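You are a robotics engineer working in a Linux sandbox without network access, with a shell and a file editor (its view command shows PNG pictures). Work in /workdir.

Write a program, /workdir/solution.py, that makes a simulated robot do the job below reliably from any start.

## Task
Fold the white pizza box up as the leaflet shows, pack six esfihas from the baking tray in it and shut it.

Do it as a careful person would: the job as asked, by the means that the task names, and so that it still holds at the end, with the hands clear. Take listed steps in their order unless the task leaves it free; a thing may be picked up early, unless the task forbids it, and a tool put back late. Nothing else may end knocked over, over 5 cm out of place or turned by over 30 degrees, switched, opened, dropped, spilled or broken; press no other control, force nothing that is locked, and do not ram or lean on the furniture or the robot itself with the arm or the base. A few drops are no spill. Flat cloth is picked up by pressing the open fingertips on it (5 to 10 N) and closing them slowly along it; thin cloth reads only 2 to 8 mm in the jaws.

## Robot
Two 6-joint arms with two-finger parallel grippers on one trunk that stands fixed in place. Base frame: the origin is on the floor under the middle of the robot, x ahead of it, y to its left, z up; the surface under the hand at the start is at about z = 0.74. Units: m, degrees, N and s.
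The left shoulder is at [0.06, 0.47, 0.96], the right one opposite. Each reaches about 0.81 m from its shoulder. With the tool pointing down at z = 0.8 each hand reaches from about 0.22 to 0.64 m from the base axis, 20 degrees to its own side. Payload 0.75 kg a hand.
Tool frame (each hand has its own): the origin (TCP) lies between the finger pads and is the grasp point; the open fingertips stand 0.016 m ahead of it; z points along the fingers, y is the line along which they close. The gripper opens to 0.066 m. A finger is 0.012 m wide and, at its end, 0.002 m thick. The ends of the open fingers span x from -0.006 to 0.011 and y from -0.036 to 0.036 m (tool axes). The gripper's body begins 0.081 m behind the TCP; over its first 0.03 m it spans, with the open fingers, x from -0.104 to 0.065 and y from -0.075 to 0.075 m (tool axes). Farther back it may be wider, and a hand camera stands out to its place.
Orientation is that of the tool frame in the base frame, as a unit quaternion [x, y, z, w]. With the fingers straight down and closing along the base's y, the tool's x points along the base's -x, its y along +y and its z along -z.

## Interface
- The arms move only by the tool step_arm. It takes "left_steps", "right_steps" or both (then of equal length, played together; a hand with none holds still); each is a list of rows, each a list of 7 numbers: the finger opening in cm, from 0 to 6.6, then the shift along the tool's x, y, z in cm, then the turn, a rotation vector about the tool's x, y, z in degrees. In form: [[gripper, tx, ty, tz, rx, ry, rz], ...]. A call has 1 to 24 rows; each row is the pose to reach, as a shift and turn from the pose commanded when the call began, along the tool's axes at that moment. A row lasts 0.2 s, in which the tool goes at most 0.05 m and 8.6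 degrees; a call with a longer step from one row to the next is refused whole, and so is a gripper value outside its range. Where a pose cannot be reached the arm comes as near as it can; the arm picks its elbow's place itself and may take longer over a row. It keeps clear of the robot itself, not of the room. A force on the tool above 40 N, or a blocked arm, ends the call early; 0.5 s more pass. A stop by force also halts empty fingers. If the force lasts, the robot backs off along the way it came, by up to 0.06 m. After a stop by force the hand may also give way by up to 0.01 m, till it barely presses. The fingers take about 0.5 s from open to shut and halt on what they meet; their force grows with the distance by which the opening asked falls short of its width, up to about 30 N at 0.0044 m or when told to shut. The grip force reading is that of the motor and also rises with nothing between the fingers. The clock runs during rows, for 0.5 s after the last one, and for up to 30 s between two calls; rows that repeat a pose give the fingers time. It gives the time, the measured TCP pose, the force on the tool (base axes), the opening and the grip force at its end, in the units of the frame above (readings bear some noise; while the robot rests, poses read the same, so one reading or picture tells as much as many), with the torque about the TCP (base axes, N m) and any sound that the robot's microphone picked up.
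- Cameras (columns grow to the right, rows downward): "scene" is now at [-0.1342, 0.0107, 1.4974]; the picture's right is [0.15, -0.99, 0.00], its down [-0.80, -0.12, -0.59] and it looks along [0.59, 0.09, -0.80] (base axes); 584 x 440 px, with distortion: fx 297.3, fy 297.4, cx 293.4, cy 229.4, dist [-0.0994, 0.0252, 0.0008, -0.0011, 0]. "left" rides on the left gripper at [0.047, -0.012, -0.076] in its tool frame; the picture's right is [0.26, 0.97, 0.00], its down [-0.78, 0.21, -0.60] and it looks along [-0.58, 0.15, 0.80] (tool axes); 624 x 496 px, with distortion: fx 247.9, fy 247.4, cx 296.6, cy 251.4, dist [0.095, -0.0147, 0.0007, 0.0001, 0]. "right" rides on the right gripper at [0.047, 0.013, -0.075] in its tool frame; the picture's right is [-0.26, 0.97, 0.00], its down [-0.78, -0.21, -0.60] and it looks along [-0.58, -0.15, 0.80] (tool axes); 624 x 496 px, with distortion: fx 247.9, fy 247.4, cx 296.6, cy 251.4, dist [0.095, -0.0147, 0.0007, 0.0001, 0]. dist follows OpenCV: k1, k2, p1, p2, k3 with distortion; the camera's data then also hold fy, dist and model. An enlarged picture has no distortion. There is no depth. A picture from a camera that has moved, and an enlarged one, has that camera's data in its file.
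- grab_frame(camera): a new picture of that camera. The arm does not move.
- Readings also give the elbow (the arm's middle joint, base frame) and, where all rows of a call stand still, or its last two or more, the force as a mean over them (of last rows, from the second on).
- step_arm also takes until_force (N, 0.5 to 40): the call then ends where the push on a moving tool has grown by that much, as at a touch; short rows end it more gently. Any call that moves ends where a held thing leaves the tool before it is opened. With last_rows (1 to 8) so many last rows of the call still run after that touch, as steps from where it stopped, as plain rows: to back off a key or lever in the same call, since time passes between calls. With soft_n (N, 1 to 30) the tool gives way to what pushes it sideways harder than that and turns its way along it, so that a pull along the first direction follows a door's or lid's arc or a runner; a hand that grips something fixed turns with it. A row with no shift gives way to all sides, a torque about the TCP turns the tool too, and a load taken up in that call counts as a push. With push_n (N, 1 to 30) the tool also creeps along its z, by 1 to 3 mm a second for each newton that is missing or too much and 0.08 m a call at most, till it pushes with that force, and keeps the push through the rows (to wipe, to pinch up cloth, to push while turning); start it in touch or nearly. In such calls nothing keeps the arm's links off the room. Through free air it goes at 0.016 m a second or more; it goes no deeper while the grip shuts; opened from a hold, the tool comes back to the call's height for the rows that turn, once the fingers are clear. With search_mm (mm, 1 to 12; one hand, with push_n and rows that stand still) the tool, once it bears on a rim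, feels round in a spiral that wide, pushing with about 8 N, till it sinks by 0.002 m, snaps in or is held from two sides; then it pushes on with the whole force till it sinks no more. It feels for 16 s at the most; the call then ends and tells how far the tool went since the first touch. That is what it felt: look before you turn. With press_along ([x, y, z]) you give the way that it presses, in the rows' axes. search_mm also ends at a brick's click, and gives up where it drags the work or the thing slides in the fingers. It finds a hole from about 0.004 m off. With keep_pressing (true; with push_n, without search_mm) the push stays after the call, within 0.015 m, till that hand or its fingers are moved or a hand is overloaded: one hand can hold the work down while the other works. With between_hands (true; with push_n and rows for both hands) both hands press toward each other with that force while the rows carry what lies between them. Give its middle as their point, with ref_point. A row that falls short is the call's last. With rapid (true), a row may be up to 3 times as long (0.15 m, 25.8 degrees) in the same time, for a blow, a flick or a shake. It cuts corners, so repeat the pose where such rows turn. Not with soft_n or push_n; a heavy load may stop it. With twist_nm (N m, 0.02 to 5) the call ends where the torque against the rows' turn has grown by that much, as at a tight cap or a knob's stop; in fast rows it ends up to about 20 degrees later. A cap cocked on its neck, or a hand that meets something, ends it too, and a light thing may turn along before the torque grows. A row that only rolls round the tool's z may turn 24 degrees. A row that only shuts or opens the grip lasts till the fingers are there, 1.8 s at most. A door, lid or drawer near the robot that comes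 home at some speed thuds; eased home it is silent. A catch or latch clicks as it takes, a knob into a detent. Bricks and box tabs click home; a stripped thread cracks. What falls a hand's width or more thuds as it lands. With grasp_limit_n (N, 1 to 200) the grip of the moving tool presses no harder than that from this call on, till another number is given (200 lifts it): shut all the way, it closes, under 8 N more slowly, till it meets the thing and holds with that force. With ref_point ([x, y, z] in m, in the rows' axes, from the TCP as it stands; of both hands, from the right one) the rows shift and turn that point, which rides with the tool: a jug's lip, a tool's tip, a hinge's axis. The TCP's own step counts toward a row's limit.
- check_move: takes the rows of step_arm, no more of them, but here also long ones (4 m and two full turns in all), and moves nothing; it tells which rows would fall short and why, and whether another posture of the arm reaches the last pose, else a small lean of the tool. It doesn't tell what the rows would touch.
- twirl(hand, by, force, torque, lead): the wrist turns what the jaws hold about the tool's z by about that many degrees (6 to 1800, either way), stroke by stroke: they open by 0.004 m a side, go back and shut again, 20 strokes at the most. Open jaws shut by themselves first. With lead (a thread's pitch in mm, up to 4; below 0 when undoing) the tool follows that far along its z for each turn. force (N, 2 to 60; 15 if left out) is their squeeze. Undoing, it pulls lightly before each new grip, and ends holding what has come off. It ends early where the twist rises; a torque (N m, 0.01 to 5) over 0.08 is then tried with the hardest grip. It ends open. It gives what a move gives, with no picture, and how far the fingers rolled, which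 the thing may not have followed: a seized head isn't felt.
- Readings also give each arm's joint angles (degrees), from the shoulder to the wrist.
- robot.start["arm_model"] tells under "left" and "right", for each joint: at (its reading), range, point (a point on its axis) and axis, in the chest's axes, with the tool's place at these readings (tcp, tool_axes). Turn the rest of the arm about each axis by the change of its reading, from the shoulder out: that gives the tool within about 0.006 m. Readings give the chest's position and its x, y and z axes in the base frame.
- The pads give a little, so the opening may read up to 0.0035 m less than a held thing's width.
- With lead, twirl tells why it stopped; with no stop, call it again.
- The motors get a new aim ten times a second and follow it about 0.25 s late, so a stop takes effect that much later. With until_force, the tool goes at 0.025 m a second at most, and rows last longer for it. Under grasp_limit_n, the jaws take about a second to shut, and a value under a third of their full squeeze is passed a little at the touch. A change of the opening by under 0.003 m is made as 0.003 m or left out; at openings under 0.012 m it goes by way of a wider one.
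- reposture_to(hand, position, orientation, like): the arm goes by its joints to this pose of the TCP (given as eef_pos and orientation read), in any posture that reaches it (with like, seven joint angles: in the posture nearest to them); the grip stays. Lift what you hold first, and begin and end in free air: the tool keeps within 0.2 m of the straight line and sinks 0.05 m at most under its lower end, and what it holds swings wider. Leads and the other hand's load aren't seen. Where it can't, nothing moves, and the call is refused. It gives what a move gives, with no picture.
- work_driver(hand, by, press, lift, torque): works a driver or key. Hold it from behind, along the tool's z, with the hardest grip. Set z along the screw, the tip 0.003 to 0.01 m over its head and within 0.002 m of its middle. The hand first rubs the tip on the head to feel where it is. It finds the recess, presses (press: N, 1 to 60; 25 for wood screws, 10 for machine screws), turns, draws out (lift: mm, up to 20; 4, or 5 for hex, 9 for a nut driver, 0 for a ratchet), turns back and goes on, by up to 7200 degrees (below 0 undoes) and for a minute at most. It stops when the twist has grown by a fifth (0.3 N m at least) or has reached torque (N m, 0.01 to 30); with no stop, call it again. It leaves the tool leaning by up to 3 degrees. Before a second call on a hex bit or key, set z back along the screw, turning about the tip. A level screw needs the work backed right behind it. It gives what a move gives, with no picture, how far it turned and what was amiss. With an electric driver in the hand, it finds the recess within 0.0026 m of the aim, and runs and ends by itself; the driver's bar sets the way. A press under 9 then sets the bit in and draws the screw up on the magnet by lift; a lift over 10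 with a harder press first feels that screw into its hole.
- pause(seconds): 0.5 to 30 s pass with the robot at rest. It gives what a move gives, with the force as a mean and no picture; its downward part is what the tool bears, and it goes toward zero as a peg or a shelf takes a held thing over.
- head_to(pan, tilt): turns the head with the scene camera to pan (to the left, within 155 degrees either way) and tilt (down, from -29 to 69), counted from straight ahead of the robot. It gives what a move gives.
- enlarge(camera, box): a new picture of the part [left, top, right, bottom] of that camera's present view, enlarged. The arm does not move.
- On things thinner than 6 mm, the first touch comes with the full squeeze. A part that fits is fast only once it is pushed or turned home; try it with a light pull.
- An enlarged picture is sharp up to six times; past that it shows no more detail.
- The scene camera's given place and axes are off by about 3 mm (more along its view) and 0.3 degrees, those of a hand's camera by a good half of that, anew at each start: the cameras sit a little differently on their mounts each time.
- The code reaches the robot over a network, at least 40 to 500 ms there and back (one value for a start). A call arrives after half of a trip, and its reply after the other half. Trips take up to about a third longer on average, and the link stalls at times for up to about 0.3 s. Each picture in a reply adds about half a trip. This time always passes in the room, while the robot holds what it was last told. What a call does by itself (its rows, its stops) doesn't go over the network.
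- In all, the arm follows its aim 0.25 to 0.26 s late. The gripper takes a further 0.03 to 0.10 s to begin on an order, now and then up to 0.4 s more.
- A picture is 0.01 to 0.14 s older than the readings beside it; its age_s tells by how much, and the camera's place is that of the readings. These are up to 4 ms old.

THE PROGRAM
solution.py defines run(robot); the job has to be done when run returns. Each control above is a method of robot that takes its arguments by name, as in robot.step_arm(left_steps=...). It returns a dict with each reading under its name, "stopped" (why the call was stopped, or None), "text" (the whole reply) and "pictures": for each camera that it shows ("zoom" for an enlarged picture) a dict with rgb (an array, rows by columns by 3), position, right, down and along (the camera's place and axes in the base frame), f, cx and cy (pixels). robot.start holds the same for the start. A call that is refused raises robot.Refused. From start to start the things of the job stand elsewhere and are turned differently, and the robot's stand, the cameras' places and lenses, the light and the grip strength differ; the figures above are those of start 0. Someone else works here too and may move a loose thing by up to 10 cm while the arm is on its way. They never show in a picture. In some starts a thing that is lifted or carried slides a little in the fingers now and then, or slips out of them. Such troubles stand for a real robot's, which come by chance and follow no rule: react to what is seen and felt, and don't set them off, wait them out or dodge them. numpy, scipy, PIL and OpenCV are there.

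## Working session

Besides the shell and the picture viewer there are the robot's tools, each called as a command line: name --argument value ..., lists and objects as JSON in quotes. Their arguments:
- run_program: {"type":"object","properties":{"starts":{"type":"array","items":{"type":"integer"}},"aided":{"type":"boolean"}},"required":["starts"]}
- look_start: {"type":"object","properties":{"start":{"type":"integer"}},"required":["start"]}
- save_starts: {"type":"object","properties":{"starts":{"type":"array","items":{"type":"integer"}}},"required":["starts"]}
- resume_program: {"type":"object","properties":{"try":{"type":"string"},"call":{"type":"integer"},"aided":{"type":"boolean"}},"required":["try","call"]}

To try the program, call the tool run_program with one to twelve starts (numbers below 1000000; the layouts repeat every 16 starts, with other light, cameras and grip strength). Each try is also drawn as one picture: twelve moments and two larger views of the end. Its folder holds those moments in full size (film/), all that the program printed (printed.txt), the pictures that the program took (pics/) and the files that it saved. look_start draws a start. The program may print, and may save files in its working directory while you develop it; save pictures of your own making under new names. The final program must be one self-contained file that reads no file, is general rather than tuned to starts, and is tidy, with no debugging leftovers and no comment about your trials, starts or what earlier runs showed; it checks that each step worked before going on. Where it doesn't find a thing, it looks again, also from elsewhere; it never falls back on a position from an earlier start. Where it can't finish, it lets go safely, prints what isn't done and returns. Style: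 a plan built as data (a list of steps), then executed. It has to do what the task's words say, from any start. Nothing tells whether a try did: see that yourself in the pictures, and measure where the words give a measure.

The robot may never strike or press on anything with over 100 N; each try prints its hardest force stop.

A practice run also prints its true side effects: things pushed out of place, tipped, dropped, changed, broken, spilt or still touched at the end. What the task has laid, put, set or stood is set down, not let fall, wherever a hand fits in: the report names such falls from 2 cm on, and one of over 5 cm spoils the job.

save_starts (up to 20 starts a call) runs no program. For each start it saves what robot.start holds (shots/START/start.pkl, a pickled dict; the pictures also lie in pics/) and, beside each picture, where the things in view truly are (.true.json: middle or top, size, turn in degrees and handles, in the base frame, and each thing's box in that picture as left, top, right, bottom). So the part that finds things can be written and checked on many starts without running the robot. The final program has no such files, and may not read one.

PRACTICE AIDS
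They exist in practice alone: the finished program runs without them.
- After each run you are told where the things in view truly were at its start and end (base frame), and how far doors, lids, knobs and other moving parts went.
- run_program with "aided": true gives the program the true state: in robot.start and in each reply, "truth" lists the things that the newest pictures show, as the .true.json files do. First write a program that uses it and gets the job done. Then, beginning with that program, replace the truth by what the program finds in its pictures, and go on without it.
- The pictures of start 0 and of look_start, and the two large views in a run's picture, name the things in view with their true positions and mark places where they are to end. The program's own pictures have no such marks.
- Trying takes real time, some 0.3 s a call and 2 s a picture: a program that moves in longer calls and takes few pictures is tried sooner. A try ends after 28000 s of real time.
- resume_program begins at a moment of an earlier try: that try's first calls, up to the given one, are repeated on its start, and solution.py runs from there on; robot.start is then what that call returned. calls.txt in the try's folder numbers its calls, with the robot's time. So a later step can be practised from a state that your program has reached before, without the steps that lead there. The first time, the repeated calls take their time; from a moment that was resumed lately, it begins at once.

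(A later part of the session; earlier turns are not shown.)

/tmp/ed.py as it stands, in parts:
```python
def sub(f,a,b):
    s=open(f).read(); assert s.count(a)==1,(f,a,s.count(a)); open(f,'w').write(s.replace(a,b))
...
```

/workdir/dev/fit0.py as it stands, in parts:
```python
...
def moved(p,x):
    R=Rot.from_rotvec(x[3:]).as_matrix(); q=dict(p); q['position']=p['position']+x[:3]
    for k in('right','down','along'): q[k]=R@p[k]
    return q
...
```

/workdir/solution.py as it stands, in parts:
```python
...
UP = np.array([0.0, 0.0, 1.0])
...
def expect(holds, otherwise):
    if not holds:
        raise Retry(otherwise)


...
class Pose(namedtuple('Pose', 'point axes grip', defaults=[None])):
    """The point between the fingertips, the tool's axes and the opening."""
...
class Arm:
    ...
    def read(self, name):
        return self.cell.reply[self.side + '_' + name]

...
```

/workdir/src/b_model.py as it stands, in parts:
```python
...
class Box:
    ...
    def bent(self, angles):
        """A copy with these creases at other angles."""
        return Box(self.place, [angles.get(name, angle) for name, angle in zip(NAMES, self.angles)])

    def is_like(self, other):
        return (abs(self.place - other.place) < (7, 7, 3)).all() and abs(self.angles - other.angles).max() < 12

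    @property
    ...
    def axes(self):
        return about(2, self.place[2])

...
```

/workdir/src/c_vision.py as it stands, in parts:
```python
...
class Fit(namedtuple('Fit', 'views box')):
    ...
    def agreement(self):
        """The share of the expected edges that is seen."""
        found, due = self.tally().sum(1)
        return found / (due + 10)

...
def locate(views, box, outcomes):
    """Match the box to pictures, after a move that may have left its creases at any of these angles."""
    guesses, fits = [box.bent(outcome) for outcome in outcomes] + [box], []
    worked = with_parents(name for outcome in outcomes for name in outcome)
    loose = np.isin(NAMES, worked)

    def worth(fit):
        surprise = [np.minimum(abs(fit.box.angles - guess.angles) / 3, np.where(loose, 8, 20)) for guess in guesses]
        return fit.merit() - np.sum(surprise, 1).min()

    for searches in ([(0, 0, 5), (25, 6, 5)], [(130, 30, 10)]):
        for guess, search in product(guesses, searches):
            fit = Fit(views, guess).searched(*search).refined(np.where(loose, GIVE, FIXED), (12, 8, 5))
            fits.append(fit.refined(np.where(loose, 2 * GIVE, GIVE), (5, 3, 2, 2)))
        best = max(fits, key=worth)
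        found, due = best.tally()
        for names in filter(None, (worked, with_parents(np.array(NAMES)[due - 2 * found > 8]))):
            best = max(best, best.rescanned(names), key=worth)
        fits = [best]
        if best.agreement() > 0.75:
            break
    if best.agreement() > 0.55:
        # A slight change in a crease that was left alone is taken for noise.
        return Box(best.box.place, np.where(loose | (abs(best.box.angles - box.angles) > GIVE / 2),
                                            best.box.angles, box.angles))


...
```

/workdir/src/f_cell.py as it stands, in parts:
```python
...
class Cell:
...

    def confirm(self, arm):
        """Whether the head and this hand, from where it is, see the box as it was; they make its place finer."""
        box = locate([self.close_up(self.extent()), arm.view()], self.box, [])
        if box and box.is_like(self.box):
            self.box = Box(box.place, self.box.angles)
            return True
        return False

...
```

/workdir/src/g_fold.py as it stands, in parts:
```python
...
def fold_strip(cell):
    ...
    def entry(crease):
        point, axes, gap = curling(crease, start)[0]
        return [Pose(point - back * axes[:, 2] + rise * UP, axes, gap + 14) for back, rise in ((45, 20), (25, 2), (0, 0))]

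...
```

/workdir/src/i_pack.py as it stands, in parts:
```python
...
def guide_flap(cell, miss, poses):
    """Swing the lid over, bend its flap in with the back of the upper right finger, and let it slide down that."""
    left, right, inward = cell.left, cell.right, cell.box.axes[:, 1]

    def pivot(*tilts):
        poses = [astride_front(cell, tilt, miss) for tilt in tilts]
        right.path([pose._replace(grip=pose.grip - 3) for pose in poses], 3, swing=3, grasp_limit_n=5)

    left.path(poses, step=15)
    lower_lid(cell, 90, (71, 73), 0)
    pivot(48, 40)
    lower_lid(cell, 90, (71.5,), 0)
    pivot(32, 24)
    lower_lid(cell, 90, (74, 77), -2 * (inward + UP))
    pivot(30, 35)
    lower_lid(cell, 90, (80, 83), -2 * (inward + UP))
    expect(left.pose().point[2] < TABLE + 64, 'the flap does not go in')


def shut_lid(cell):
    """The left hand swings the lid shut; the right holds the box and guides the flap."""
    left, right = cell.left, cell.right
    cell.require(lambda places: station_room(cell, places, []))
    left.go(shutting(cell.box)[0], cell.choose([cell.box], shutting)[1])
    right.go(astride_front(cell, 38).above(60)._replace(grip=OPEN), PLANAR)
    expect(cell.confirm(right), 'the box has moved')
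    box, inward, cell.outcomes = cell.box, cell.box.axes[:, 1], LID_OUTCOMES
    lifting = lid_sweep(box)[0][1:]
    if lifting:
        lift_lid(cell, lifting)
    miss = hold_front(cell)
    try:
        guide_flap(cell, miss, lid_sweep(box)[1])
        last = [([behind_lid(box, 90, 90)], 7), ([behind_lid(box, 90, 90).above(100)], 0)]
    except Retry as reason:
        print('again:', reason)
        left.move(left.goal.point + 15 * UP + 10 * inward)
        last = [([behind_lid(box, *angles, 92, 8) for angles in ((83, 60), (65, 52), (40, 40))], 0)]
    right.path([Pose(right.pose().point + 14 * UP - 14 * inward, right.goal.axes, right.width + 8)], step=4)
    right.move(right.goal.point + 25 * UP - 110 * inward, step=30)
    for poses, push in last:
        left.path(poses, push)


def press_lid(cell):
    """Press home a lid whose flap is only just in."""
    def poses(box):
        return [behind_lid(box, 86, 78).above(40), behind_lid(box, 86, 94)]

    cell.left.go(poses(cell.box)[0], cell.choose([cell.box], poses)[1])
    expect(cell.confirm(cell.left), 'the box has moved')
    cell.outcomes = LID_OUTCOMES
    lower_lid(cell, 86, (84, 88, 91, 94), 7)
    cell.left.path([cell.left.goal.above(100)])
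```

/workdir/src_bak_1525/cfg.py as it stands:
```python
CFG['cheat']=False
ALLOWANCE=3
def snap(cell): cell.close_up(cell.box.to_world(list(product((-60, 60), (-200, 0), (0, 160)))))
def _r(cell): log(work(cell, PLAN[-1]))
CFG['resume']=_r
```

```bash
cd /workdir/src; python - <<'E'
exec(open('/tmp/ed.py').read())
f='i_pack.py'
sub(f,"(80, 83), -2 * (inward + UP))","(80, 83, 85), -2 * (inward + UP))")
sub(f,"TABLE + 64, 'the flap","TABLE + 65, 'the flap")
sub(f,"expect(cell.confirm(right), 'the box has moved')","expect(cell.confirm(right, 15), 'the box has moved')")
sub(f,"expect(cell.confirm(cell.left), 'the box has moved')","expect(cell.confirm(cell.left, 15), 'the box has moved')")
f='f_cell.py'
sub(f,"def confirm(self, arm):","def confirm(self, arm, leeway=7):")
sub(f,"if box and box.is_like(self.box):","if box and box.is_like(self.box, leeway):")
f='b_model.py'
sub(f,"""    def is_like(self, other):
        return (abs(self.place - other.place) < (7, 7, 3)).all() and abs(self.angles - other.angles).max() < 12
""","""    def is_like(self, other, leeway=7):
        return abs((self.place - other.place) * (1, 1, 2.3)).max() < leeway and abs(self.angles - other.angles).max() < 12
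""")
f='c_vision.py'
sub(f,"    if best.agreement() > 0.55:\n","    surprises = np.sum(~loose & (abs(best.box.angles - box.angles) > 20))\n    if best.agreement() > 0.55 + 0.08 * min(3, surprises):\n")
f='g_fold.py'
sub(f,"""        return [Pose(point - back * axes[:, 2] + rise * UP, axes, gap + 14) for back, rise in ((45, 20), (25, 2), (0, 0))]""","""        return [Pose(point - back * axes[:, 2] + up * UP, axes, gap + 14) for back, up in ((45, 20), (25, 2), (0, 0))]""")
f='b_model.py'
sub(f,"""        return abs((self.place - other.place) * (1, 1, 2.3)).max() < leeway and abs(self.angles - other.angles).max() < 12
""","""        moved, bent = abs(self.place - other.place) * (1, 1, 2.3), abs(self.angles - other.angles)
        return moved.max() < leeway and bent.max() < 12
""")
E
sed -n '/^def fold_strip/,/^def rolling/p' g_fold.py; ./mk.sh; python /tmp/und.py ../solution.py; awk 'length>120' ../solution.py; bash t4.sh 3 14; ./mk.sh z_debug.py; cat cfg.py
```

```text
def fold_strip(cell):
    """Fold the strip over the ears and clamp it till the tabs catch; a strip that is curled needs no rolling."""
    start = slopes(cell.box)
    if start[2] < 145:
        return roll_strip(cell, start)

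    def entry(crease):
        point, axes, gap = curling(crease, start)[0]
        return [Pose(point - back * axes[:, 2] + up * UP, axes, gap + 14) for back, up in ((45, 20), (25, 2), (0, 0))]

    crease = cell.begin(creases(cell, 'front wall', [0]),
                        lambda c: entry(c) + curling(c, start) + [c.at(-24, 4, 8, 30, INSIDE)], [CAUGHT] + SPRUNG)
    slide_in(cell.left, entry(crease))
    clamp_strip(cell, crease, start)


def rolling(crease, start, radius, end):
undefined set()
unused {'__getitem__', '__init__', 'run'}
  1 again: the strip is not in the fingers
  1 3 fbe+4 ->(340,120,10) fs+12 fs+12 fs+11 fs+18 ->(390,220,0) nfe+7 ->(380,240,15) ns+11 ns+13 ->(380,420,-45) ns+12 ns+12 | ->(380,400,10) nfe+16 ->(400,420,-5) nbe+12 ->(360,420,-5) ffe+28 fbe+31 | fw+18 fw+14 fw+17 fw+17 fw+27 | bw+17 | ->(270,400,-10) fw+11 fw+12 ->(270,400,-35) nw+20 nw+20 ->(320,400,0) f+12 | ->(340,40,-5) views 74 R28 R20 R12 R4 R4 R4 | S+20 ->(341,48,-5) | 494
  1 again: the strip is not in the fingers
  1 14 ffe+3 nbe+13 ->(390,340,5) fs+9 fs+9 fs+5 fs+6 nfe+6 ns+10 ns+4 ->(420,340,25) ns+14 ns+19 | nfe+27 nbe+3 ffe+3 fbe+31 | ->(420,340,0) fw+14 ->(370,440,0) fw+12 fw+15 fw+18 fw+28 | bw+17 | ->(280,420,-10) fw+10 fw+14 ->(280,420,-35) nw+22 nw+18 ->(330,420,0) f+13 | ->(360,140,-10) views 42 L20 L12 L28 R24 L4* R24 R16 | S+21 ->(361,148,-10) | 490
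CFG['cheat']=False
```

```bash
cd /workdir; tail -3 solution.py | cut -c1-100; cat src/cfg.py; rm -rf src_bak_1525; cp -r src src_bak_1550
```

```text
    pickle.dump(SEEN, open('seen.pkl', 'wb')); pickle.dump(VIEWS, open('views.pkl', 'wb')); b = spy.
    builtins.print(end, 'calls', spy.n, 'real %.0f' % (time.time() - t0), ' '.join('%s=%.0f' % (AB[n
    if not CFG.get('keep_view'): robot.head_to(pan=150, tilt=-25); robot.grab_frame(camera='scene')
CFG['cheat']=False
```

run_program --starts '[16,18,19,20,23,24,26,6,14,17,27,29]' --aided true

```text
start 16: the program ran to its end; ended at 1871 s after 1107 calls; force stops 1, the hardest at 40 N; side effects: none; picture: runs/123_start16/film.png
truly, at the start (base frame, m): white pizza box middle [0.394, 0.101, 0.741], turned 17.0 degrees; esfiha middle [0.389, -0.18, 0.753], turned -81.0 degrees; white pizza box inside top [0.394, 0.102, 0.743], turned 17.0 degrees; esfiha middle [0.47, -0.167, 0.753], turned 19.0 degrees; esfiha middle [0.401, -0.261, 0.753], turned -31.0 degrees; esfiha middle [0.563, -0.236, 0.753], turned 169.0 degrees; esfiha middle [0.551, -0.155, 0.753], turned 119.0 degrees; esfiha middle [0.482, -0.248, 0.753], turned 69.0 degrees; baking tray middle [0.476, -0.208, 0.744], turned -81.0 degrees; white pizza box left side middle [0.276, 0.065, 0.741], turned to 0.0 degrees (shut 90.0, open 0.0); white pizza box left front ear middle [0.314, -0.059, 0.741], turned to 0.0 degrees (shut 90.0, open 0.0); white pizza box front wall middle [0.431, -0.022, 0.741], turned to -0.0 degrees (shut 90.0, open 0.0); white pizza box wall top middle [0.438, -0.046, 0.741], turned to 0.0 degrees (shut 90.0, open 0.0); white pizza box left back ear middle [0.24, 0.188, 0.741], turned to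 0.0 degrees (shut 90.0, open 0.0); white pizza box inner wall middle [0.445, -0.069, 0.741], turned to 0.0 degrees (shut 90.0, open 0.0); white pizza box back wall middle [0.357, 0.224, 0.741], turned to -0.0 degrees (shut 90.0, open 0.0)
truly, at the end (base frame, m): white pizza box middle [0.355, 0.026, 0.741], turned -10.0 degrees; esfiha middle [0.397, 0.08, 0.752], turned 145.0 degrees; white pizza box inside top [0.355, 0.027, 0.743], turned -10.0 degrees; esfiha middle [0.321, 0.095, 0.752], turned 48.0 degrees; esfiha middle [0.398, 0.022, 0.752], turned -62.0 degrees; esfiha middle [0.324, 0.035, 0.752], turned -154.0 degrees; esfiha middle [0.376, -0.037, 0.752], turned 95.0 degrees; esfiha middle [0.301, -0.025, 0.752], turned 0.0 degrees
truly, parts that move: white pizza box left side turns from 90 (shut) to 0 (open) degrees: 0 at the start, -0.1 to 146.3 on the way, 89.7 at the end; white pizza box left front ear turns from 90 (shut) to 0 (open) degrees: 0 at the start, -22.7 to 146.6 on the way, 89.5 at the end; white pizza box front wall turns from 90 (shut) to 0 (open) degrees: -0 at the start, -0.1 to 95.7 on the way, 89.4 at the end; white pizza box wall top turns from 90 (shut) to 0 (open) degrees: 0 at the start, 0 to 98.5 on the way, 94.6 at the end; white pizza box left back ear turns from 90 (shut) to 0 (open) degrees: 0 at the start, -23.8 to 155.5 on the way, 89.3 at the end; white pizza box inner wall turns from 90 (shut) to 0 (open) degrees: 0 at the start, -0.1 to 109.7 on the way, 84.5 at the end; white pizza box back wall turns from 90 (shut) to 0 (open) degrees: -0 at the start, -0.7 to 90.6 on the way, 87.2 at the end; white pizza box right side turns from 90 (shut) to 0 (open) degrees: 0 at the start, -0.1 to 138.6 on the way, 89.7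 at the end
done calls 1105 real 2564 ns=90 nfe=90 fw=89 wt=95 nbe=89 iw=84 bw=87 fs=90 f=85 fW=94 l=95 fbe=81 nW=94 ffe=90

start 18: the program ran to its end; ended at 1955 s after 1090 calls; force stops 1, the hardest at 52 N; side effects: none; picture: runs/123_start18/film.png
truly, at the start (base frame, m): white pizza box middle [0.306, 0.135, 0.741], turned -6.0 degrees; esfiha middle [0.418, -0.207, 0.753], turned -166.0 degrees; white pizza box inside top [0.306, 0.136, 0.743], turned -6.0 degrees; esfiha middle [0.33, -0.131, 0.753], turned -16.0 degrees; esfiha middle [0.5, -0.201, 0.753], turned 94.0 degrees; esfiha middle [0.336, -0.213, 0.753], turned -66.0 degrees; esfiha middle [0.494, -0.119, 0.753], turned 144.0 degrees; esfiha middle [0.412, -0.125, 0.753], turned -116.0 degrees; white pizza box front wall middle [0.291, 0.007, 0.741], turned to -0.0 degrees (shut 90.0, open 0.0); white pizza box wall top middle [0.288, -0.017, 0.741], turned to 0.0 degrees (shut 90.0, open 0.0); white pizza box inner wall middle [0.286, -0.042, 0.741], turned to 0.0 degrees (shut 90.0, open 0.0); baking tray middle [0.415, -0.166, 0.744], turned 94.0 degrees; white pizza box left front ear middle [0.169, 0.019, 0.741], turned to 0.0 degrees (shut 90.0, open 0.0); white pizza box right front ear middle [0.413, -0.009, 0.741], turned to 0.0 degrees (shut 90.0, open 0.0); white pizza box left side middle [0.183, 0.149, 0.741], turned to 0.0 degrees (shut 90.0, open 0.0); white pizza box right side middle [0.428, 0.121, 0.741], turned to 0.0 degrees (shut 90.0, open 0.0)
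truly, at the end (base frame, m): white pizza box middle [0.363, 0.081, 0.741], turned -9.0 degrees; esfiha middle [0.404, 0.141, 0.752], turned 163.0 degrees; white pizza box inside top [0.363, 0.083, 0.743], turned -9.0 degrees; esfiha middle [0.33, 0.151, 0.752], turned -10.0 degrees; esfiha middle [0.407, 0.074, 0.752], turned -99.0 degrees; esfiha middle [0.331, 0.086, 0.752], turned 127.0 degrees; esfiha middle [0.385, 0.014, 0.752], turned -146.0 degrees; esfiha middle [0.312, 0.03, 0.752], turned -45.0 degrees
truly, parts that move: white pizza box front wall turns from 90 (shut) to 0 (open) degrees: -0 at the start, -0 to 94.5 on the way, 89.3 at the end; white pizza box wall top turns from 90 (shut) to 0 (open) degrees: 0 at the start, 0 to 98 on the way, 93.5 at the end; white pizza box inner wall turns from 90 (shut) to 0 (open) degrees: 0 at the start, 0 to 109.2 on the way, 85.7 at the end; white pizza box left front ear turns from 90 (shut) to 0 (open) degrees: 0 at the start, -11.6 to 146.2 on the way, 89.5 at the end; white pizza box right front ear turns from 90 (shut) to 0 (open) degrees: 0 at the start, -15.8 to 144.4 on the way, 89.6 at the end; white pizza box left side turns from 90 (shut) to 0 (open) degrees: 0 at the start, -0.1 to 142.3 on the way, 89.7 at the end; white pizza box right side turns from 90 (shut) to 0 (open) degrees: 0 at the start, -0.1 to 144 on the way, 89.8 at the end; white pizza box lid flap turns from 90 (shut) to 0 (open) degrees: 0 at the start, 0 to 105.9 on the way, 84.8 at the end
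done calls 1087 real 2636 fw=89 wt=94 iw=86 nfe=90 ffe=90 ns=90 fs=90 f=85 l=95 fW=92 nW=94 fbe=82 bw=87 nbe=89

start 19: the program ran to its end; ended at 1427 s after 877 calls; force stops 1, the hardest at 40 N; side effects: none; picture: runs/123_start19/film.png
truly, at the start (base frame, m): white pizza box middle [0.367, 0.194, 0.741], turned 2.0 degrees; esfiha middle [0.345, -0.242, 0.753], turned -33.0 degrees; white pizza box inside top [0.367, 0.195, 0.743], turned 2.0 degrees; esfiha middle [0.335, -0.16, 0.753], turned -83.0 degrees; esfiha middle [0.426, -0.232, 0.753], turned 67.0 degrees; esfiha middle [0.498, -0.141, 0.753], turned 117.0 degrees; esfiha middle [0.508, -0.222, 0.753], turned 167.0 degrees; esfiha middle [0.416, -0.151, 0.753], turned 17.0 degrees; white pizza box wall top middle [0.372, 0.041, 0.741], turned to 0.0 degrees (shut 90.0, open 0.0); white pizza box inner wall middle [0.373, 0.016, 0.741], turned to 0.0 degrees (shut 90.0, open 0.0); white pizza box front wall middle [0.371, 0.065, 0.741], turned to -0.0 degrees (shut 90.0, open 0.0); white pizza box left front ear middle [0.248, 0.059, 0.741], turned to 0.0 degrees (shut 90.0, open 0.0); baking tray middle [0.421, -0.191, 0.744], turned -83.0 degrees; white pizza box right front ear middle [0.494, 0.067, 0.741], turned to 0.0 degrees (shut 90.0, open 0.0); white pizza box left side middle [0.244, 0.189, 0.741], turned to 0.0 degrees (shut 90.0, open 0.0); white pizza box right side middle [0.49, 0.198, 0.741], turned to 0.0 degrees (shut 90.0, open 0.0)
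truly, at the end (base frame, m): white pizza box middle [0.318, 0.26, 0.741], turned -1.0 degrees; white pizza box inside top [0.318, 0.261, 0.743], turned -1.0 degrees; white pizza box lid flap middle [0.326, 0.619, 0.783], turned to 57.1 degrees (shut 90.0, open 0.0); white pizza box right lid wing middle [0.42, 0.509, 0.775], turned to 93.3 degrees (shut 90.0, open 0.0); white pizza box lid middle [0.324, 0.51, 0.758], turned to -2.6 degrees (shut 90.0, open 0.0); white pizza box left lid wing middle [0.228, 0.513, 0.775], turned to 93.7 degrees (shut 90.0, open 0.0); white pizza box right back ear middle [0.397, 0.364, 0.762], turned to 82.1 degrees (shut 90.0, open 0.0); white pizza box back wall middle [0.321, 0.388, 0.745], turned to 8.2 degrees (shut 90.0, open 0.0); white pizza box left back ear middle [0.243, 0.368, 0.762], turned to 81.5 degrees (shut 90.0, open 0.0)
truly, parts that move: white pizza box wall top turns from 90 (shut) to 0 (open) degrees: 0 at the start, 0 to 98.5 on the way, 91.1 at the end; white pizza box inner wall turns from 90 (shut) to 0 (open) degrees: 0 at the start, 0 to 110.2 on the way, 88 at the end; white pizza box front wall turns from 90 (shut) to 0 (open) degrees: -0 at the start, -0.1 to 95.5 on the way, 89.3 at the end; white pizza box left front ear turns from 90 (shut) to 0 (open) degrees: 0 at the start, -23.2 to 146.3 on the way, 89.6 at the end; white pizza box right front ear turns from 90 (shut) to 0 (open) degrees: 0 at the start, -23.2 to 146.1 on the way, 89.6 at the end; white pizza box left side turns from 90 (shut) to 0 (open) degrees: 0 at the start, -0.1 to 147 on the way, 91 at the end; white pizza box right side turns from 90 (shut) to 0 (open) degrees: 0 at the start, -0.1 to 146.7 on the way, 91.5 at the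 end; white pizza box lid flap turns from 90 (shut) to 0 (open) degrees: 0 at the start, 0 to 113.1 on the way, 57.1 at the end
done calls 875 real 2246 wt=91 iw=88 fw=89 nfe=90 ffe=90 ns=91 fs=92 f=57 fW=93 nW=94 bw=8 fbe=82 nbe=82

start 20: the program ran to its end; ended at 1885 s after 1076 calls; force stops 1, the hardest at 40 N; side effects: none; picture: runs/123_start20/film.png
truly, at the start (base frame, m): white pizza box middle [0.323, 0.258, 0.741], turned 1.0 degrees; esfiha middle [0.312, -0.054, 0.753], turned -141.0 degrees; white pizza box inside top [0.323, 0.26, 0.743], turned 1.0 degrees; esfiha middle [0.281, -0.215, 0.753], turned 59.0 degrees; esfiha middle [0.361, -0.231, 0.753], turned 9.0 degrees; esfiha middle [0.393, -0.07, 0.753], turned 169.0 degrees; esfiha middle [0.377, -0.15, 0.753], turned -91.0 degrees; esfiha middle [0.297, -0.134, 0.753], turned -41.0 degrees; baking tray middle [0.337, -0.142, 0.744], turned 169.0 degrees; white pizza box front wall middle [0.325, 0.13, 0.741], turned to -0.0 degrees (shut 90.0, open 0.0); white pizza box wall top middle [0.325, 0.105, 0.741], turned to 0.0 degrees (shut 90.0, open 0.0); white pizza box inner wall middle [0.325, 0.08, 0.741], turned to 0.0 degrees (shut 90.0, open 0.0); white pizza box right front ear middle [0.448, 0.129, 0.741], turned to 0.0 degrees (shut 90.0, open 0.0); white pizza box right side middle [0.446, 0.26, 0.741], turned to 0.0 degrees (shut 90.0, open 0.0); white pizza box left side middle [0.2, 0.256, 0.741], turned to 0.0 degrees (shut 90.0, open 0.0); white pizza box back wall middle [0.321, 0.386, 0.741], turned to -0.0 degrees (shut 90.0, open 0.0)
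truly, at the end (base frame, m): white pizza box middle [0.364, 0.14, 0.741], turned -10.0 degrees; esfiha middle [0.333, 0.215, 0.752], turned -173.0 degrees; white pizza box inside top [0.365, 0.141, 0.743], turned -10.0 degrees; esfiha middle [0.407, 0.197, 0.752], turned 132.0 degrees; esfiha middle [0.41, 0.143, 0.752], turned -68.0 degrees; esfiha middle [0.332, 0.154, 0.752], turned -73.0 degrees; esfiha middle [0.384, 0.078, 0.752], turned 70.0 degrees; esfiha middle [0.311, 0.088, 0.752], turned 37.0 degrees
truly, parts that move: white pizza box front wall turns from 90 (shut) to 0 (open) degrees: -0 at the start, -0 to 95.2 on the way, 89.4 at the end; white pizza box wall top turns from 90 (shut) to 0 (open) degrees: 0 at the start, 0 to 97.9 on the way, 94.1 at the end; white pizza box inner wall turns from 90 (shut) to 0 (open) degrees: 0 at the start, 0 to 109.9 on the way, 85.1 at the end; white pizza box right front ear turns from 90 (shut) to 0 (open) degrees: 0 at the start, -12.4 to 143.3 on the way, 89.6 at the end; white pizza box right side turns from 90 (shut) to 0 (open) degrees: 0 at the start, -0.1 to 142.3 on the way, 90.9 at the end; white pizza box left side turns from 90 (shut) to 0 (open) degrees: 0 at the start, -0.1 to 147.3 on the way, 91 at the end; white pizza box back wall turns from 90 (shut) to 0 (open) degrees: -0 at the start, -0.9 to 90.6 on the way, 87.2 at the end; white pizza box lid turns from 90 (shut) to 0 (open) degrees: 0 at the start, -2.9 to 94.7 on the way, 94.7 at the end
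done calls 1074 real 2608 fw=89 wt=94 iw=85 ffe=90 fs=91 ns=91 bw=87 l=95 fW=91 f=85 nW=93 fbe=85 nbe=89 nfe=90

start 23: the program ran to its end; ended at 1726 s after 1080 calls; force stops 0; side effects: none; picture: runs/123_start23/film.png
truly, at the start (base frame, m): white pizza box middle [0.38, 0.38, 0.741], turned -2.0 degrees; esfiha middle [0.404, -0.109, 0.753], turned 115.0 degrees; white pizza box inside top [0.38, 0.382, 0.743], turned -2.0 degrees; esfiha middle [0.452, -0.042, 0.753], turned -145.0 degrees; esfiha middle [0.29, -0.128, 0.753], turned -35.0 degrees; esfiha middle [0.385, 0.005, 0.753], turned 165.0 degrees; esfiha middle [0.337, -0.062, 0.753], turned 65.0 degrees; esfiha middle [0.357, -0.176, 0.753], turned 15.0 degrees; baking tray middle [0.371, -0.085, 0.744], turned -35.0 degrees; white pizza box front wall middle [0.374, 0.252, 0.741], turned to -0.0 degrees (shut 90.0, open 0.0); white pizza box wall top middle [0.373, 0.227, 0.741], turned to 0.0 degrees (shut 90.0, open 0.0); white pizza box inner wall middle [0.372, 0.202, 0.741], turned to 0.0 degrees (shut 90.0, open 0.0); white pizza box left front ear middle [0.251, 0.255, 0.741], turned to 0.0 degrees (shut 90.0, open 0.0); white pizza box right front ear middle [0.497, 0.245, 0.741], turned to 0.0 degrees (shut 90.0, open 0.0); white pizza box left side middle [0.257, 0.385, 0.741], turned to 0.0 degrees (shut 90.0, open 0.0); white pizza box right side middle [0.503, 0.375, 0.741], turned to 0.0 degrees (shut 90.0, open 0.0)
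truly, at the end (base frame, m): white pizza box middle [0.333, 0.194, 0.741], turned -1.0 degrees; esfiha middle [0.369, 0.261, 0.752], turned 133.0 degrees; white pizza box inside top [0.333, 0.195, 0.743], turned -1.0 degrees; esfiha middle [0.293, 0.261, 0.752], turned 42.0 degrees; esfiha middle [0.379, 0.201, 0.752], turned 180.0 degrees; esfiha middle [0.301, 0.205, 0.752], turned -54.0 degrees; esfiha middle [0.364, 0.141, 0.752], turned 92.0 degrees; esfiha middle [0.287, 0.137, 0.752], turned 39.0 degrees; white pizza box back wall middle [0.335, 0.301, 0.763], turned to 87.2 degrees (shut 90.0, open 0.0); white pizza box right back ear middle [0.412, 0.296, 0.763], turned to 89.3 degrees (shut 90.0, open 0.0); white pizza box left back ear middle [0.258, 0.299, 0.763], turned to 89.3 degrees (shut 90.0, open 0.0)
truly, parts that move: white pizza box front wall turns from 90 (shut) to 0 (open) degrees: -0 at the start, -0.1 to 97.2 on the way, 89.3 at the end; white pizza box wall top turns from 90 (shut) to 0 (open) degrees: 0 at the start, 0 to 97.8 on the way, 92.4 at the end; white pizza box inner wall turns from 90 (shut) to 0 (open) degrees: 0 at the start, 0 to 110.3 on the way, 86.7 at the end; white pizza box left front ear turns from 90 (shut) to 0 (open) degrees: 0 at the start, -25.5 to 146.8 on the way, 89.5 at the end; white pizza box right front ear turns from 90 (shut) to 0 (open) degrees: 0 at the start, -16.9 to 144.4 on the way, 89.5 at the end; white pizza box left side turns from 90 (shut) to 0 (open) degrees: 0 at the start, -0.1 to 147.5 on the way, 89.4 at the end; white pizza box right side turns from 90 (shut) to 0 (open) degrees: 0 at the start, -0.1 to 143.8 on the way, 90 at the end; white pizza box back wall turns from 90 (shut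) to 0 (open) degrees: -0 at the start, -0.2 to 90.6 on the way, 87.2 at the end
done calls 1078 real 2468 fw=89 wt=92 iw=87 nfe=90 ffe=90 ns=89 fs=90 bw=87 l=95 nbe=89 nW=93 fbe=89 fW=91 f=85

start 24: the program ran to its end; ended at 1637 s after 1088 calls; force stops 0; side effects: none; picture: runs/123_start24/film.png
truly, at the start (base frame, m): white pizza box middle [0.404, 0.293, 0.741], turned 18.0 degrees; esfiha middle [0.492, -0.043, 0.753], turned 133.0 degrees; white pizza box inside top [0.403, 0.294, 0.743], turned 18.0 degrees; esfiha middle [0.524, -0.119, 0.753], turned -177.0 degrees; esfiha middle [0.448, -0.151, 0.753], turned 83.0 degrees; esfiha middle [0.341, -0.107, 0.753], turned -67.0 degrees; esfiha middle [0.417, -0.075, 0.753], turned 33.0 degrees; esfiha middle [0.373, -0.182, 0.753], turned -17.0 degrees; baking tray middle [0.433, -0.113, 0.744], turned -67.0 degrees; white pizza box left front ear middle [0.328, 0.13, 0.741], turned to 0.0 degrees (shut 90.0, open 0.0); white pizza box left side middle [0.287, 0.254, 0.741], turned to 0.0 degrees (shut 90.0, open 0.0); white pizza box front wall middle [0.444, 0.171, 0.741], turned to -0.0 degrees (shut 90.0, open 0.0); white pizza box wall top middle [0.452, 0.147, 0.741], turned to 0.0 degrees (shut 90.0, open 0.0); white pizza box inner wall middle [0.46, 0.124, 0.741], turned to 0.0 degrees (shut 90.0, open 0.0); white pizza box left back ear middle [0.247, 0.375, 0.741], turned to 0.0 degrees (shut 90.0, open 0.0); white pizza box right front ear middle [0.562, 0.208, 0.741], turned to 0.0 degrees (shut 90.0, open 0.0)
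truly, at the end (base frame, m): white pizza box middle [0.367, 0.128, 0.741], turned -9.0 degrees; esfiha middle [0.41, 0.189, 0.752], turned -98.0 degrees; white pizza box inside top [0.367, 0.13, 0.743], turned -9.0 degrees; esfiha middle [0.332, 0.202, 0.752], turned -10.0 degrees; esfiha middle [0.414, 0.129, 0.752], turned 148.0 degrees; esfiha middle [0.337, 0.14, 0.752], turned -156.0 degrees; esfiha middle [0.389, 0.069, 0.752], turned 109.0 degrees; esfiha middle [0.315, 0.081, 0.752], turned 7.0 degrees
truly, parts that move: white pizza box left front ear turns from 90 (shut) to 0 (open) degrees: 0 at the start, -22.7 to 146.6 on the way, 89.5 at the end; white pizza box left side turns from 90 (shut) to 0 (open) degrees: 0 at the start, -0.1 to 146.6 on the way, 89.6 at the end; white pizza box front wall turns from 90 (shut) to 0 (open) degrees: -0 at the start, -0.1 to 94.6 on the way, 89.3 at the end; white pizza box wall top turns from 90 (shut) to 0 (open) degrees: 0 at the start, 0 to 97.9 on the way, 92.9 at the end; white pizza box inner wall turns from 90 (shut) to 0 (open) degrees: 0 at the start, 0 to 109.4 on the way, 86.2 at the end; white pizza box left back ear turns from 90 (shut) to 0 (open) degrees: 0 at the start, -22.3 to 155.7 on the way, 89.3 at the end; white pizza box right front ear turns from 90 (shut) to 0 (open) degrees: 0 at the start, -12.3 to 141.8 on the way, 89.6 at the end; white pizza box back wall turns from 90 (shut) to 0 (open) degrees: -0 at the start, -0.4 to 90.6 on the way, 87.2 at the end
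done calls 1085 real 2402 nfe=90 ns=90 fw=89 wt=93 iw=86 nbe=89 ffe=90 bw=87 l=95 fW=92 f=85 nW=93 fbe=84 fs=91

start 26: the program ran to its end; ended at 1818 s after 1056 calls; force stops 0; side effects: none; picture: runs/123_start26/film.png
truly, at the start (base frame, m): white pizza box middle [0.441, 0.244, 0.741], turned 13.0 degrees; esfiha middle [0.54, -0.136, 0.753], turned -135.0 degrees; white pizza box inside top [0.441, 0.246, 0.743], turned 13.0 degrees; esfiha middle [0.431, -0.175, 0.753], turned 75.0 degrees; esfiha middle [0.47, -0.284, 0.753], turned 25.0 degrees; esfiha middle [0.396, -0.249, 0.753], turned -25.0 degrees; esfiha middle [0.505, -0.21, 0.753], turned 125.0 degrees; esfiha middle [0.466, -0.101, 0.753], turned 175.0 degrees; baking tray middle [0.468, -0.193, 0.744], turned -25.0 degrees; white pizza box left front ear middle [0.352, 0.089, 0.741], turned to 0.0 degrees (shut 90.0, open 0.0); white pizza box left side middle [0.321, 0.216, 0.741], turned to 0.0 degrees (shut 90.0, open 0.0); white pizza box front wall middle [0.471, 0.12, 0.741], turned to -0.0 degrees (shut 90.0, open 0.0); white pizza box wall top middle [0.477, 0.095, 0.741], turned to 0.0 degrees (shut 90.0, open 0.0); white pizza box inner wall middle [0.482, 0.072, 0.741], turned to 0.0 degrees (shut 90.0, open 0.0); white pizza box left back ear middle [0.292, 0.34, 0.741], turned to 0.0 degrees (shut 90.0, open 0.0); white pizza box right front ear middle [0.591, 0.146, 0.741], turned to 0.0 degrees (shut 90.0, open 0.0)
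truly, at the end (base frame, m): white pizza box middle [0.356, 0.083, 0.741], turned -10.0 degrees; esfiha middle [0.401, 0.14, 0.752], turned -172.0 degrees; white pizza box inside top [0.356, 0.085, 0.743], turned -10.0 degrees; esfiha middle [0.323, 0.151, 0.752], turned -112.0 degrees; esfiha middle [0.402, 0.077, 0.752], turned 94.0 degrees; esfiha middle [0.327, 0.093, 0.752], turned 159.0 degrees; esfiha middle [0.375, 0.018, 0.752], turned -1.0 degrees; esfiha middle [0.301, 0.031, 0.752], turned 66.0 degrees
truly, parts that move: white pizza box left front ear turns from 90 (shut) to 0 (open) degrees: 0 at the start, -20.6 to 148.2 on the way, 89.5 at the end; white pizza box left side turns from 90 (shut) to 0 (open) degrees: 0 at the start, -0.1 to 146 on the way, 89.7 at the end; white pizza box front wall turns from 90 (shut) to 0 (open) degrees: -0 at the start, -0.1 to 96.4 on the way, 89.4 at the end; white pizza box wall top turns from 90 (shut) to 0 (open) degrees: 0 at the start, -0.2 to 97.8 on the way, 94 at the end; white pizza box inner wall turns from 90 (shut) to 0 (open) degrees: 0 at the start, 0 to 110.2 on the way, 85.2 at the end; white pizza box left back ear turns from 90 (shut) to 0 (open) degrees: 0 at the start, -20 to 155 on the way, 89.3 at the end; white pizza box right front ear turns from 90 (shut) to 0 (open) degrees: 0 at the start, -7.2 to 144.4 on the way, 89.6 at the end; white pizza box right side turns from 90 (shut) to 0 (open) degrees: 0 at the start, -0.1 to 140.4 on the way, 90.2 at the end
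done calls 1054 real 2489 nfe=90 ns=90 fw=89 wt=94 iw=85 nbe=89 ffe=90 fs=90 f=85 l=95 nW=94 fW=95 bw=87 fbe=89

start 6: the program ran to its end; ended at 1811 s after 1064 calls; force stops 0; side effects: none; picture: runs/123_start6/film.png
truly, at the start (base frame, m): white pizza box middle [0.413, 0.142, 0.741], turned 1.0 degrees; esfiha middle [0.474, -0.345, 0.753], turned 1.0 degrees; white pizza box inside top [0.412, 0.144, 0.743], turned 1.0 degrees; esfiha middle [0.397, -0.318, 0.753], turned 51.0 degrees; esfiha middle [0.502, -0.268, 0.753], turned -99.0 degrees; esfiha middle [0.452, -0.163, 0.753], turned -149.0 degrees; esfiha middle [0.424, -0.24, 0.753], turned -49.0 degrees; esfiha middle [0.529, -0.19, 0.753], turned 161.0 degrees; white pizza box front wall middle [0.415, 0.014, 0.741], turned to -0.0 degrees (shut 90.0, open 0.0); white pizza box left front ear middle [0.292, 0.01, 0.741], turned to 0.0 degrees (shut 90.0, open 0.0); white pizza box wall top middle [0.416, -0.011, 0.741], turned to 0.0 degrees (shut 90.0, open 0.0); white pizza box inner wall middle [0.416, -0.035, 0.741], turned to 0.0 degrees (shut 90.0, open 0.0); white pizza box left side middle [0.289, 0.14, 0.741], turned to 0.0 degrees (shut 90.0, open 0.0); white pizza box right front ear middle [0.538, 0.014, 0.741], turned to 0.0 degrees (shut 90.0, open 0.0); white pizza box right side middle [0.536, 0.145, 0.741], turned to 0.0 degrees (shut 90.0, open 0.0); baking tray middle [0.463, -0.254, 0.744], turned 161.0 degrees
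truly, at the end (base frame, m): white pizza box middle [0.352, 0.029, 0.741], turned -8.0 degrees; esfiha middle [0.391, 0.09, 0.752], turned -128.0 degrees; white pizza box inside top [0.352, 0.031, 0.743], turned -8.0 degrees; esfiha middle [0.316, 0.089, 0.752], turned -163.0 degrees; esfiha middle [0.396, 0.027, 0.752], turned -25.0 degrees; esfiha middle [0.318, 0.035, 0.752], turned -62.0 degrees; esfiha middle [0.378, -0.031, 0.752], turned 81.0 degrees; esfiha middle [0.298, -0.019, 0.752], turned 46.0 degrees
truly, parts that move: white pizza box front wall turns from 90 (shut) to 0 (open) degrees: -0 at the start, -0 to 94.1 on the way, 89.3 at the end; white pizza box left front ear turns from 90 (shut) to 0 (open) degrees: 0 at the start, -11.9 to 146.6 on the way, 89.5 at the end; white pizza box wall top turns from 90 (shut) to 0 (open) degrees: 0 at the start, 0 to 97.8 on the way, 93.4 at the end; white pizza box inner wall turns from 90 (shut) to 0 (open) degrees: 0 at the start, 0 to 109.9 on the way, 85.7 at the end; white pizza box left side turns from 90 (shut) to 0 (open) degrees: 0 at the start, -0.1 to 142.5 on the way, 89.7 at the end; white pizza box right front ear turns from 90 (shut) to 0 (open) degrees: 0 at the start, -12.6 to 140.1 on the way, 89.6 at the end; white pizza box right side turns from 90 (shut) to 0 (open) degrees: 0 at the start, -0.1 to 142.3 on the way, 91.1 at the end; white pizza box back wall turns from 90 (shut) to 0 (open) degrees: -0 at the start, -0.3 to 90.7 on the way, 87.2 at the end
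done calls 1062 real 2544 fw=89 nfe=90 wt=93 iw=86 ns=90 ffe=90 fs=91 bw=87 f=85 l=95 nW=93 fW=92 nbe=89 fbe=88

start 14: the program ran to its end; ended at 1951 s after 1060 calls; force stops 0; side effects: none; picture: runs/123_start14/film.png
truly, at the start (base frame, m): white pizza box middle [0.425, 0.347, 0.741], turned -17.0 degrees; esfiha middle [0.369, -0.063, 0.753], turned 24.0 degrees; white pizza box inside top [0.425, 0.348, 0.743], turned -17.0 degrees; esfiha middle [0.29, -0.083, 0.753], turned -76.0 degrees; esfiha middle [0.449, -0.043, 0.753], turned 124.0 degrees; esfiha middle [0.31, -0.163, 0.753], turned -26.0 degrees; esfiha middle [0.469, -0.123, 0.753], turned 174.0 degrees; esfiha middle [0.389, -0.143, 0.753], turned 74.0 degrees; baking tray middle [0.379, -0.103, 0.744], turned -76.0 degrees; white pizza box inner wall middle [0.374, 0.176, 0.741], turned to 0.0 degrees (shut 90.0, open 0.0); white pizza box wall top middle [0.381, 0.2, 0.741], turned to 0.0 degrees (shut 90.0, open 0.0); white pizza box front wall middle [0.388, 0.224, 0.741], turned to -0.0 degrees (shut 90.0, open 0.0); white pizza box left front ear middle [0.27, 0.257, 0.741], turned to 0.0 degrees (shut 90.0, open 0.0); white pizza box right front ear middle [0.505, 0.187, 0.741], turned to 0.0 degrees (shut 90.0, open 0.0); white pizza box left side middle [0.306, 0.382, 0.741], turned to 0.0 degrees (shut 90.0, open 0.0); white pizza box right side middle [0.543, 0.312, 0.741], turned to 0.0 degrees (shut 90.0, open 0.0)
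truly, at the end (base frame, m): white pizza box middle [0.372, 0.131, 0.741], turned -5.0 degrees; esfiha middle [0.411, 0.196, 0.752], turned -6.0 degrees; white pizza box inside top [0.372, 0.133, 0.743], turned -5.0 degrees; esfiha middle [0.337, 0.2, 0.752], turned -97.0 degrees; esfiha middle [0.419, 0.139, 0.752], turned 88.0 degrees; esfiha middle [0.341, 0.14, 0.752], turned -170.0 degrees; esfiha middle [0.402, 0.073, 0.752], turned 88.0 degrees; esfiha middle [0.326, 0.079, 0.752], turned -12.0 degrees
truly, parts that move: white pizza box inner wall turns from 90 (shut) to 0 (open) degrees: 0 at the start, 0 to 110.1 on the way, 86.9 at the end; white pizza box wall top turns from 90 (shut) to 0 (open) degrees: 0 at the start, -0.2 to 97.7 on the way, 92.2 at the end; white pizza box front wall turns from 90 (shut) to 0 (open) degrees: -0 at the start, -0 to 92.8 on the way, 89.3 at the end; white pizza box left front ear turns from 90 (shut) to 0 (open) degrees: 0 at the start, -12.4 to 147 on the way, 89.5 at the end; white pizza box right front ear turns from 90 (shut) to 0 (open) degrees: 0 at the start, -18.8 to 145 on the way, 89.5 at the end; white pizza box left side turns from 90 (shut) to 0 (open) degrees: 0 at the start, -0.1 to 142.5 on the way, 89.9 at the end; white pizza box right side turns from 90 (shut) to 0 (open) degrees: 0 at the start, -0.1 to 144.9 on the way, 89.5 at the end; white pizza box left back ear turns from 90 (shut) to 0 (open) degrees: 0 at the start, -12.7 to 155.8 on the way, 89.3 at the end
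done calls 1058 real 2634 iw=87 wt=92 fw=89 nfe=90 ffe=90 ns=90 fs=90 nbe=89 nW=94 bw=87 l=95 f=85 fbe=86 fW=94

start 17: the program ran to its end; ended at 1663 s after 1146 calls; force stops 0; side effects: none; picture: runs/123_start17/film.png
truly, at the start (base frame, m): white pizza box middle [0.351, 0.308, 0.741], turned -6.0 degrees; esfiha middle [0.427, -0.12, 0.753], turned 131.0 degrees; white pizza box inside top [0.351, 0.31, 0.743], turned -6.0 degrees; esfiha middle [0.467, -0.049, 0.753], turned 81.0 degrees; esfiha middle [0.324, 0.031, 0.753], turned -119.0 degrees; esfiha middle [0.356, -0.08, 0.753], turned 31.0 degrees; esfiha middle [0.284, -0.04, 0.753], turned -69.0 degrees; esfiha middle [0.396, -0.009, 0.753], turned -19.0 degrees; white pizza box right side middle [0.474, 0.296, 0.741], turned to 0.0 degrees (shut 90.0, open 0.0); white pizza box front wall middle [0.338, 0.181, 0.741], turned to -0.0 degrees (shut 90.0, open 0.0); white pizza box wall top middle [0.336, 0.156, 0.741], turned to 0.0 degrees (shut 90.0, open 0.0); white pizza box right front ear middle [0.46, 0.166, 0.741], turned to 0.0 degrees (shut 90.0, open 0.0); white pizza box back wall middle [0.364, 0.436, 0.741], turned to -0.0 degrees (shut 90.0, open 0.0); baking tray middle [0.376, -0.044, 0.744], turned -119.0 degrees; white pizza box left side middle [0.228, 0.32, 0.741], turned to 0.0 degrees (shut 90.0, open 0.0); white pizza box inner wall middle [0.333, 0.132, 0.741], turned to 0.0 degrees (shut 90.0, open 0.0)
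truly, at the end (base frame, m): white pizza box middle [0.359, 0.224, 0.741], turned -9.0 degrees; esfiha middle [0.403, 0.285, 0.752], turned -155.0 degrees; white pizza box inside top [0.36, 0.226, 0.743], turned -9.0 degrees; esfiha middle [0.327, 0.296, 0.752], turned -59.0 degrees; esfiha middle [0.403, 0.224, 0.752], turned -97.0 degrees; esfiha middle [0.331, 0.239, 0.752], turned -3.0 degrees; esfiha middle [0.384, 0.163, 0.752], turned 113.0 degrees; esfiha middle [0.306, 0.174, 0.752], turned 60.0 degrees; white pizza box back wall middle [0.377, 0.33, 0.763], turned to 87.2 degrees (shut 90.0, open 0.0); white pizza box right back ear middle [0.452, 0.314, 0.763], turned to 89.3 degrees (shut 90.0, open 0.0)
truly, parts that move: white pizza box right side turns from 90 (shut) to 0 (open) degrees: 0 at the start, -0.1 to 142.3 on the way, 89.8 at the end; white pizza box front wall turns from 90 (shut) to 0 (open) degrees: -0 at the start, -0.1 to 94.6 on the way, 89.3 at the end; white pizza box wall top turns from 90 (shut) to 0 (open) degrees: 0 at the start, -0.2 to 97.7 on the way, 93 at the end; white pizza box right front ear turns from 90 (shut) to 0 (open) degrees: 0 at the start, -13.2 to 141.6 on the way, 89.5 at the end; white pizza box back wall turns from 90 (shut) to 0 (open) degrees: -0 at the start, -0.4 to 90.6 on the way, 87.2 at the end; white pizza box left side turns from 90 (shut) to 0 (open) degrees: 0 at the start, -0.1 to 148 on the way, 91.4 at the end; white pizza box inner wall turns from 90 (shut) to 0 (open) degrees: 0 at the start, 0 to 109.6 on the way, 86.2 at the end; white pizza box right back ear turns from 90 (shut) to 0 (open) degrees: 0 at the start, -12.4 to 152.9 on the way, 89.3 at the end
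done calls 1143 real 2449 fs=90 fw=89 wt=93 ffe=90 bw=87 ns=91 iw=86 fbe=89 l=95 nW=92 f=85 fW=88 nbe=89 nfe=90

start 27: the program ran to its end; ended at 1796 s after 993 calls; force stops 0; side effects: none; picture: runs/123_start27/film.png
truly, at the start (base frame, m): white pizza box middle [0.372, 0.282, 0.741], turned 9.0 degrees; esfiha middle [0.408, -0.184, 0.753], turned 60.0 degrees; white pizza box inside top [0.372, 0.284, 0.743], turned 9.0 degrees; esfiha middle [0.379, -0.022, 0.753], turned -100.0 degrees; esfiha middle [0.327, -0.198, 0.753], turned 10.0 degrees; esfiha middle [0.313, -0.117, 0.753], turned 110.0 degrees; esfiha middle [0.299, -0.037, 0.753], turned -150.0 degrees; esfiha middle [0.394, -0.103, 0.753], turned 160.0 degrees; baking tray middle [0.353, -0.11, 0.744], turned 10.0 degrees; white pizza box left front ear middle [0.271, 0.134, 0.741], turned to 0.0 degrees (shut 90.0, open 0.0); white pizza box front wall middle [0.392, 0.155, 0.741], turned to -0.0 degrees (shut 90.0, open 0.0); white pizza box wall top middle [0.396, 0.131, 0.741], turned to 0.0 degrees (shut 90.0, open 0.0); white pizza box inner wall middle [0.4, 0.106, 0.741], turned to 0.0 degrees (shut 90.0, open 0.0); white pizza box left side middle [0.251, 0.263, 0.741], turned to 0.0 degrees (shut 90.0, open 0.0); white pizza box right front ear middle [0.514, 0.172, 0.741], turned to 0.0 degrees (shut 90.0, open 0.0); white pizza box right side middle [0.494, 0.301, 0.741], turned to 0.0 degrees (shut 90.0, open 0.0)
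truly, at the end (base frame, m): white pizza box middle [0.342, 0.156, 0.741], turned -4.0 degrees; esfiha middle [0.383, 0.221, 0.752], turned -132.0 degrees; white pizza box inside top [0.342, 0.158, 0.743], turned -4.0 degrees; esfiha middle [0.306, 0.228, 0.752], turned -174.0 degrees; esfiha middle [0.388, 0.161, 0.752], turned 130.0 degrees; esfiha middle [0.311, 0.165, 0.752], turned 87.0 degrees; esfiha middle [0.367, 0.1, 0.752], turned 83.0 degrees; esfiha middle [0.293, 0.106, 0.752], turned 33.0 degrees
truly, parts that move: white pizza box left front ear turns from 90 (shut) to 0 (open) degrees: 0 at the start, -12.7 to 147.4 on the way, 89.5 at the end; white pizza box front wall turns from 90 (shut) to 0 (open) degrees: -0 at the start, -0.1 to 96.3 on the way, 89.4 at the end; white pizza box wall top turns from 90 (shut) to 0 (open) degrees: 0 at the start, -0.2 to 98 on the way, 93.8 at the end; white pizza box inner wall turns from 90 (shut) to 0 (open) degrees: 0 at the start, 0 to 110 on the way, 85.3 at the end; white pizza box left side turns from 90 (shut) to 0 (open) degrees: 0 at the start, -0.1 to 142.8 on the way, 89.8 at the end; white pizza box right front ear turns from 90 (shut) to 0 (open) degrees: 0 at the start, -18.5 to 143.9 on the way, 89.6 at the end; white pizza box right side turns from 90 (shut) to 0 (open) degrees: 0 at the start, 0 to 144.5 on the way, 91 at the end; white pizza box left back ear turns from 90 (shut) to 0 (open) degrees: 0 at the start, -12.4 to 154.7 on the way, 89.3 at the end
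done calls 991 real 2473 nfe=90 fw=89 wt=94 iw=85 ns=90 ffe=90 fs=91 nbe=89 l=95 fW=95 f=85 bw=87 nW=94 fbe=85

start 29: the program ran to its end; ended at 1703 s after 1088 calls; force stops 0; side effects: none; picture: runs/123_start29/film.png
truly, at the start (base frame, m): white pizza box middle [0.417, 0.166, 0.741], turned 18.0 degrees; esfiha middle [0.422, -0.139, 0.753], turned -148.0 degrees; white pizza box inside top [0.417, 0.168, 0.743], turned 18.0 degrees; esfiha middle [0.311, -0.173, 0.753], turned -98.0 degrees; esfiha middle [0.456, -0.25, 0.753], turned 62.0 degrees; esfiha middle [0.384, -0.211, 0.753], turned 162.0 degrees; esfiha middle [0.494, -0.177, 0.753], turned 112.0 degrees; esfiha middle [0.35, -0.1, 0.753], turned -48.0 degrees; white pizza box left front ear middle [0.34, 0.005, 0.741], turned to 0.0 degrees (shut 90.0, open 0.0); white pizza box left side middle [0.3, 0.129, 0.741], turned to 0.0 degrees (shut 90.0, open 0.0); baking tray middle [0.403, -0.175, 0.744], turned 62.0 degrees; white pizza box front wall middle [0.456, 0.044, 0.741], turned to -0.0 degrees (shut 90.0, open 0.0); white pizza box wall top middle [0.464, 0.02, 0.741], turned to 0.0 degrees (shut 90.0, open 0.0); white pizza box inner wall middle [0.471, -0.003, 0.741], turned to 0.0 degrees (shut 90.0, open 0.0); white pizza box left back ear middle [0.261, 0.25, 0.741], turned to 0.0 degrees (shut 90.0, open 0.0); white pizza box back wall middle [0.378, 0.288, 0.741], turned to -0.0 degrees (shut 90.0, open 0.0)
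truly, at the end (base frame, m): white pizza box middle [0.372, 0.129, 0.741], turned -13.0 degrees; esfiha middle [0.419, 0.185, 0.752], turned -78.0 degrees; white pizza box inside top [0.373, 0.131, 0.743], turned -13.0 degrees; esfiha middle [0.415, 0.12, 0.752], turned -93.0 degrees; esfiha middle [0.342, 0.139, 0.752], turned 139.0 degrees; esfiha middle [0.393, 0.067, 0.752], turned 177.0 degrees; esfiha middle [0.316, 0.081, 0.752], turned 93.0 degrees
truly, parts that move: white pizza box left front ear turns from 90 (shut) to 0 (open) degrees: 0 at the start, -27.8 to 146.7 on the way, 89.6 at the end; white pizza box left side turns from 90 (shut) to 0 (open) degrees: 0 at the start, -0.1 to 148.7 on the way, 91.4 at the end; white pizza box front wall turns from 90 (shut) to 0 (open) degrees: -0 at the start, -0 to 93.9 on the way, 89.3 at the end; white pizza box wall top turns from 90 (shut) to 0 (open) degrees: 0 at the start, -0.1 to 97.7 on the way, 92.7 at the end; white pizza box inner wall turns from 90 (shut) to 0 (open) degrees: 0 at the start, -0.1 to 109.6 on the way, 86.4 at the end; white pizza box left back ear turns from 90 (shut) to 0 (open) degrees: 0 at the start, -28.3 to 155.5 on the way, 89.4 at the end; white pizza box back wall turns from 90 (shut) to 0 (open) degrees: -0 at the start, -0.4 to 90.6 on the way, 87.2 at the end; white pizza box right front ear turns from 90 (shut) to 0 (open) degrees: 0 at the start, -10.7 to 142.2 on the way, 89.5 at the end
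done calls 1086 real 2492 nfe=90 ns=91 fw=89 wt=93 iw=86 nbe=89 bw=87 ffe=90 f=85 fW=92 l=95 nW=95 fbe=89 fs=90
```

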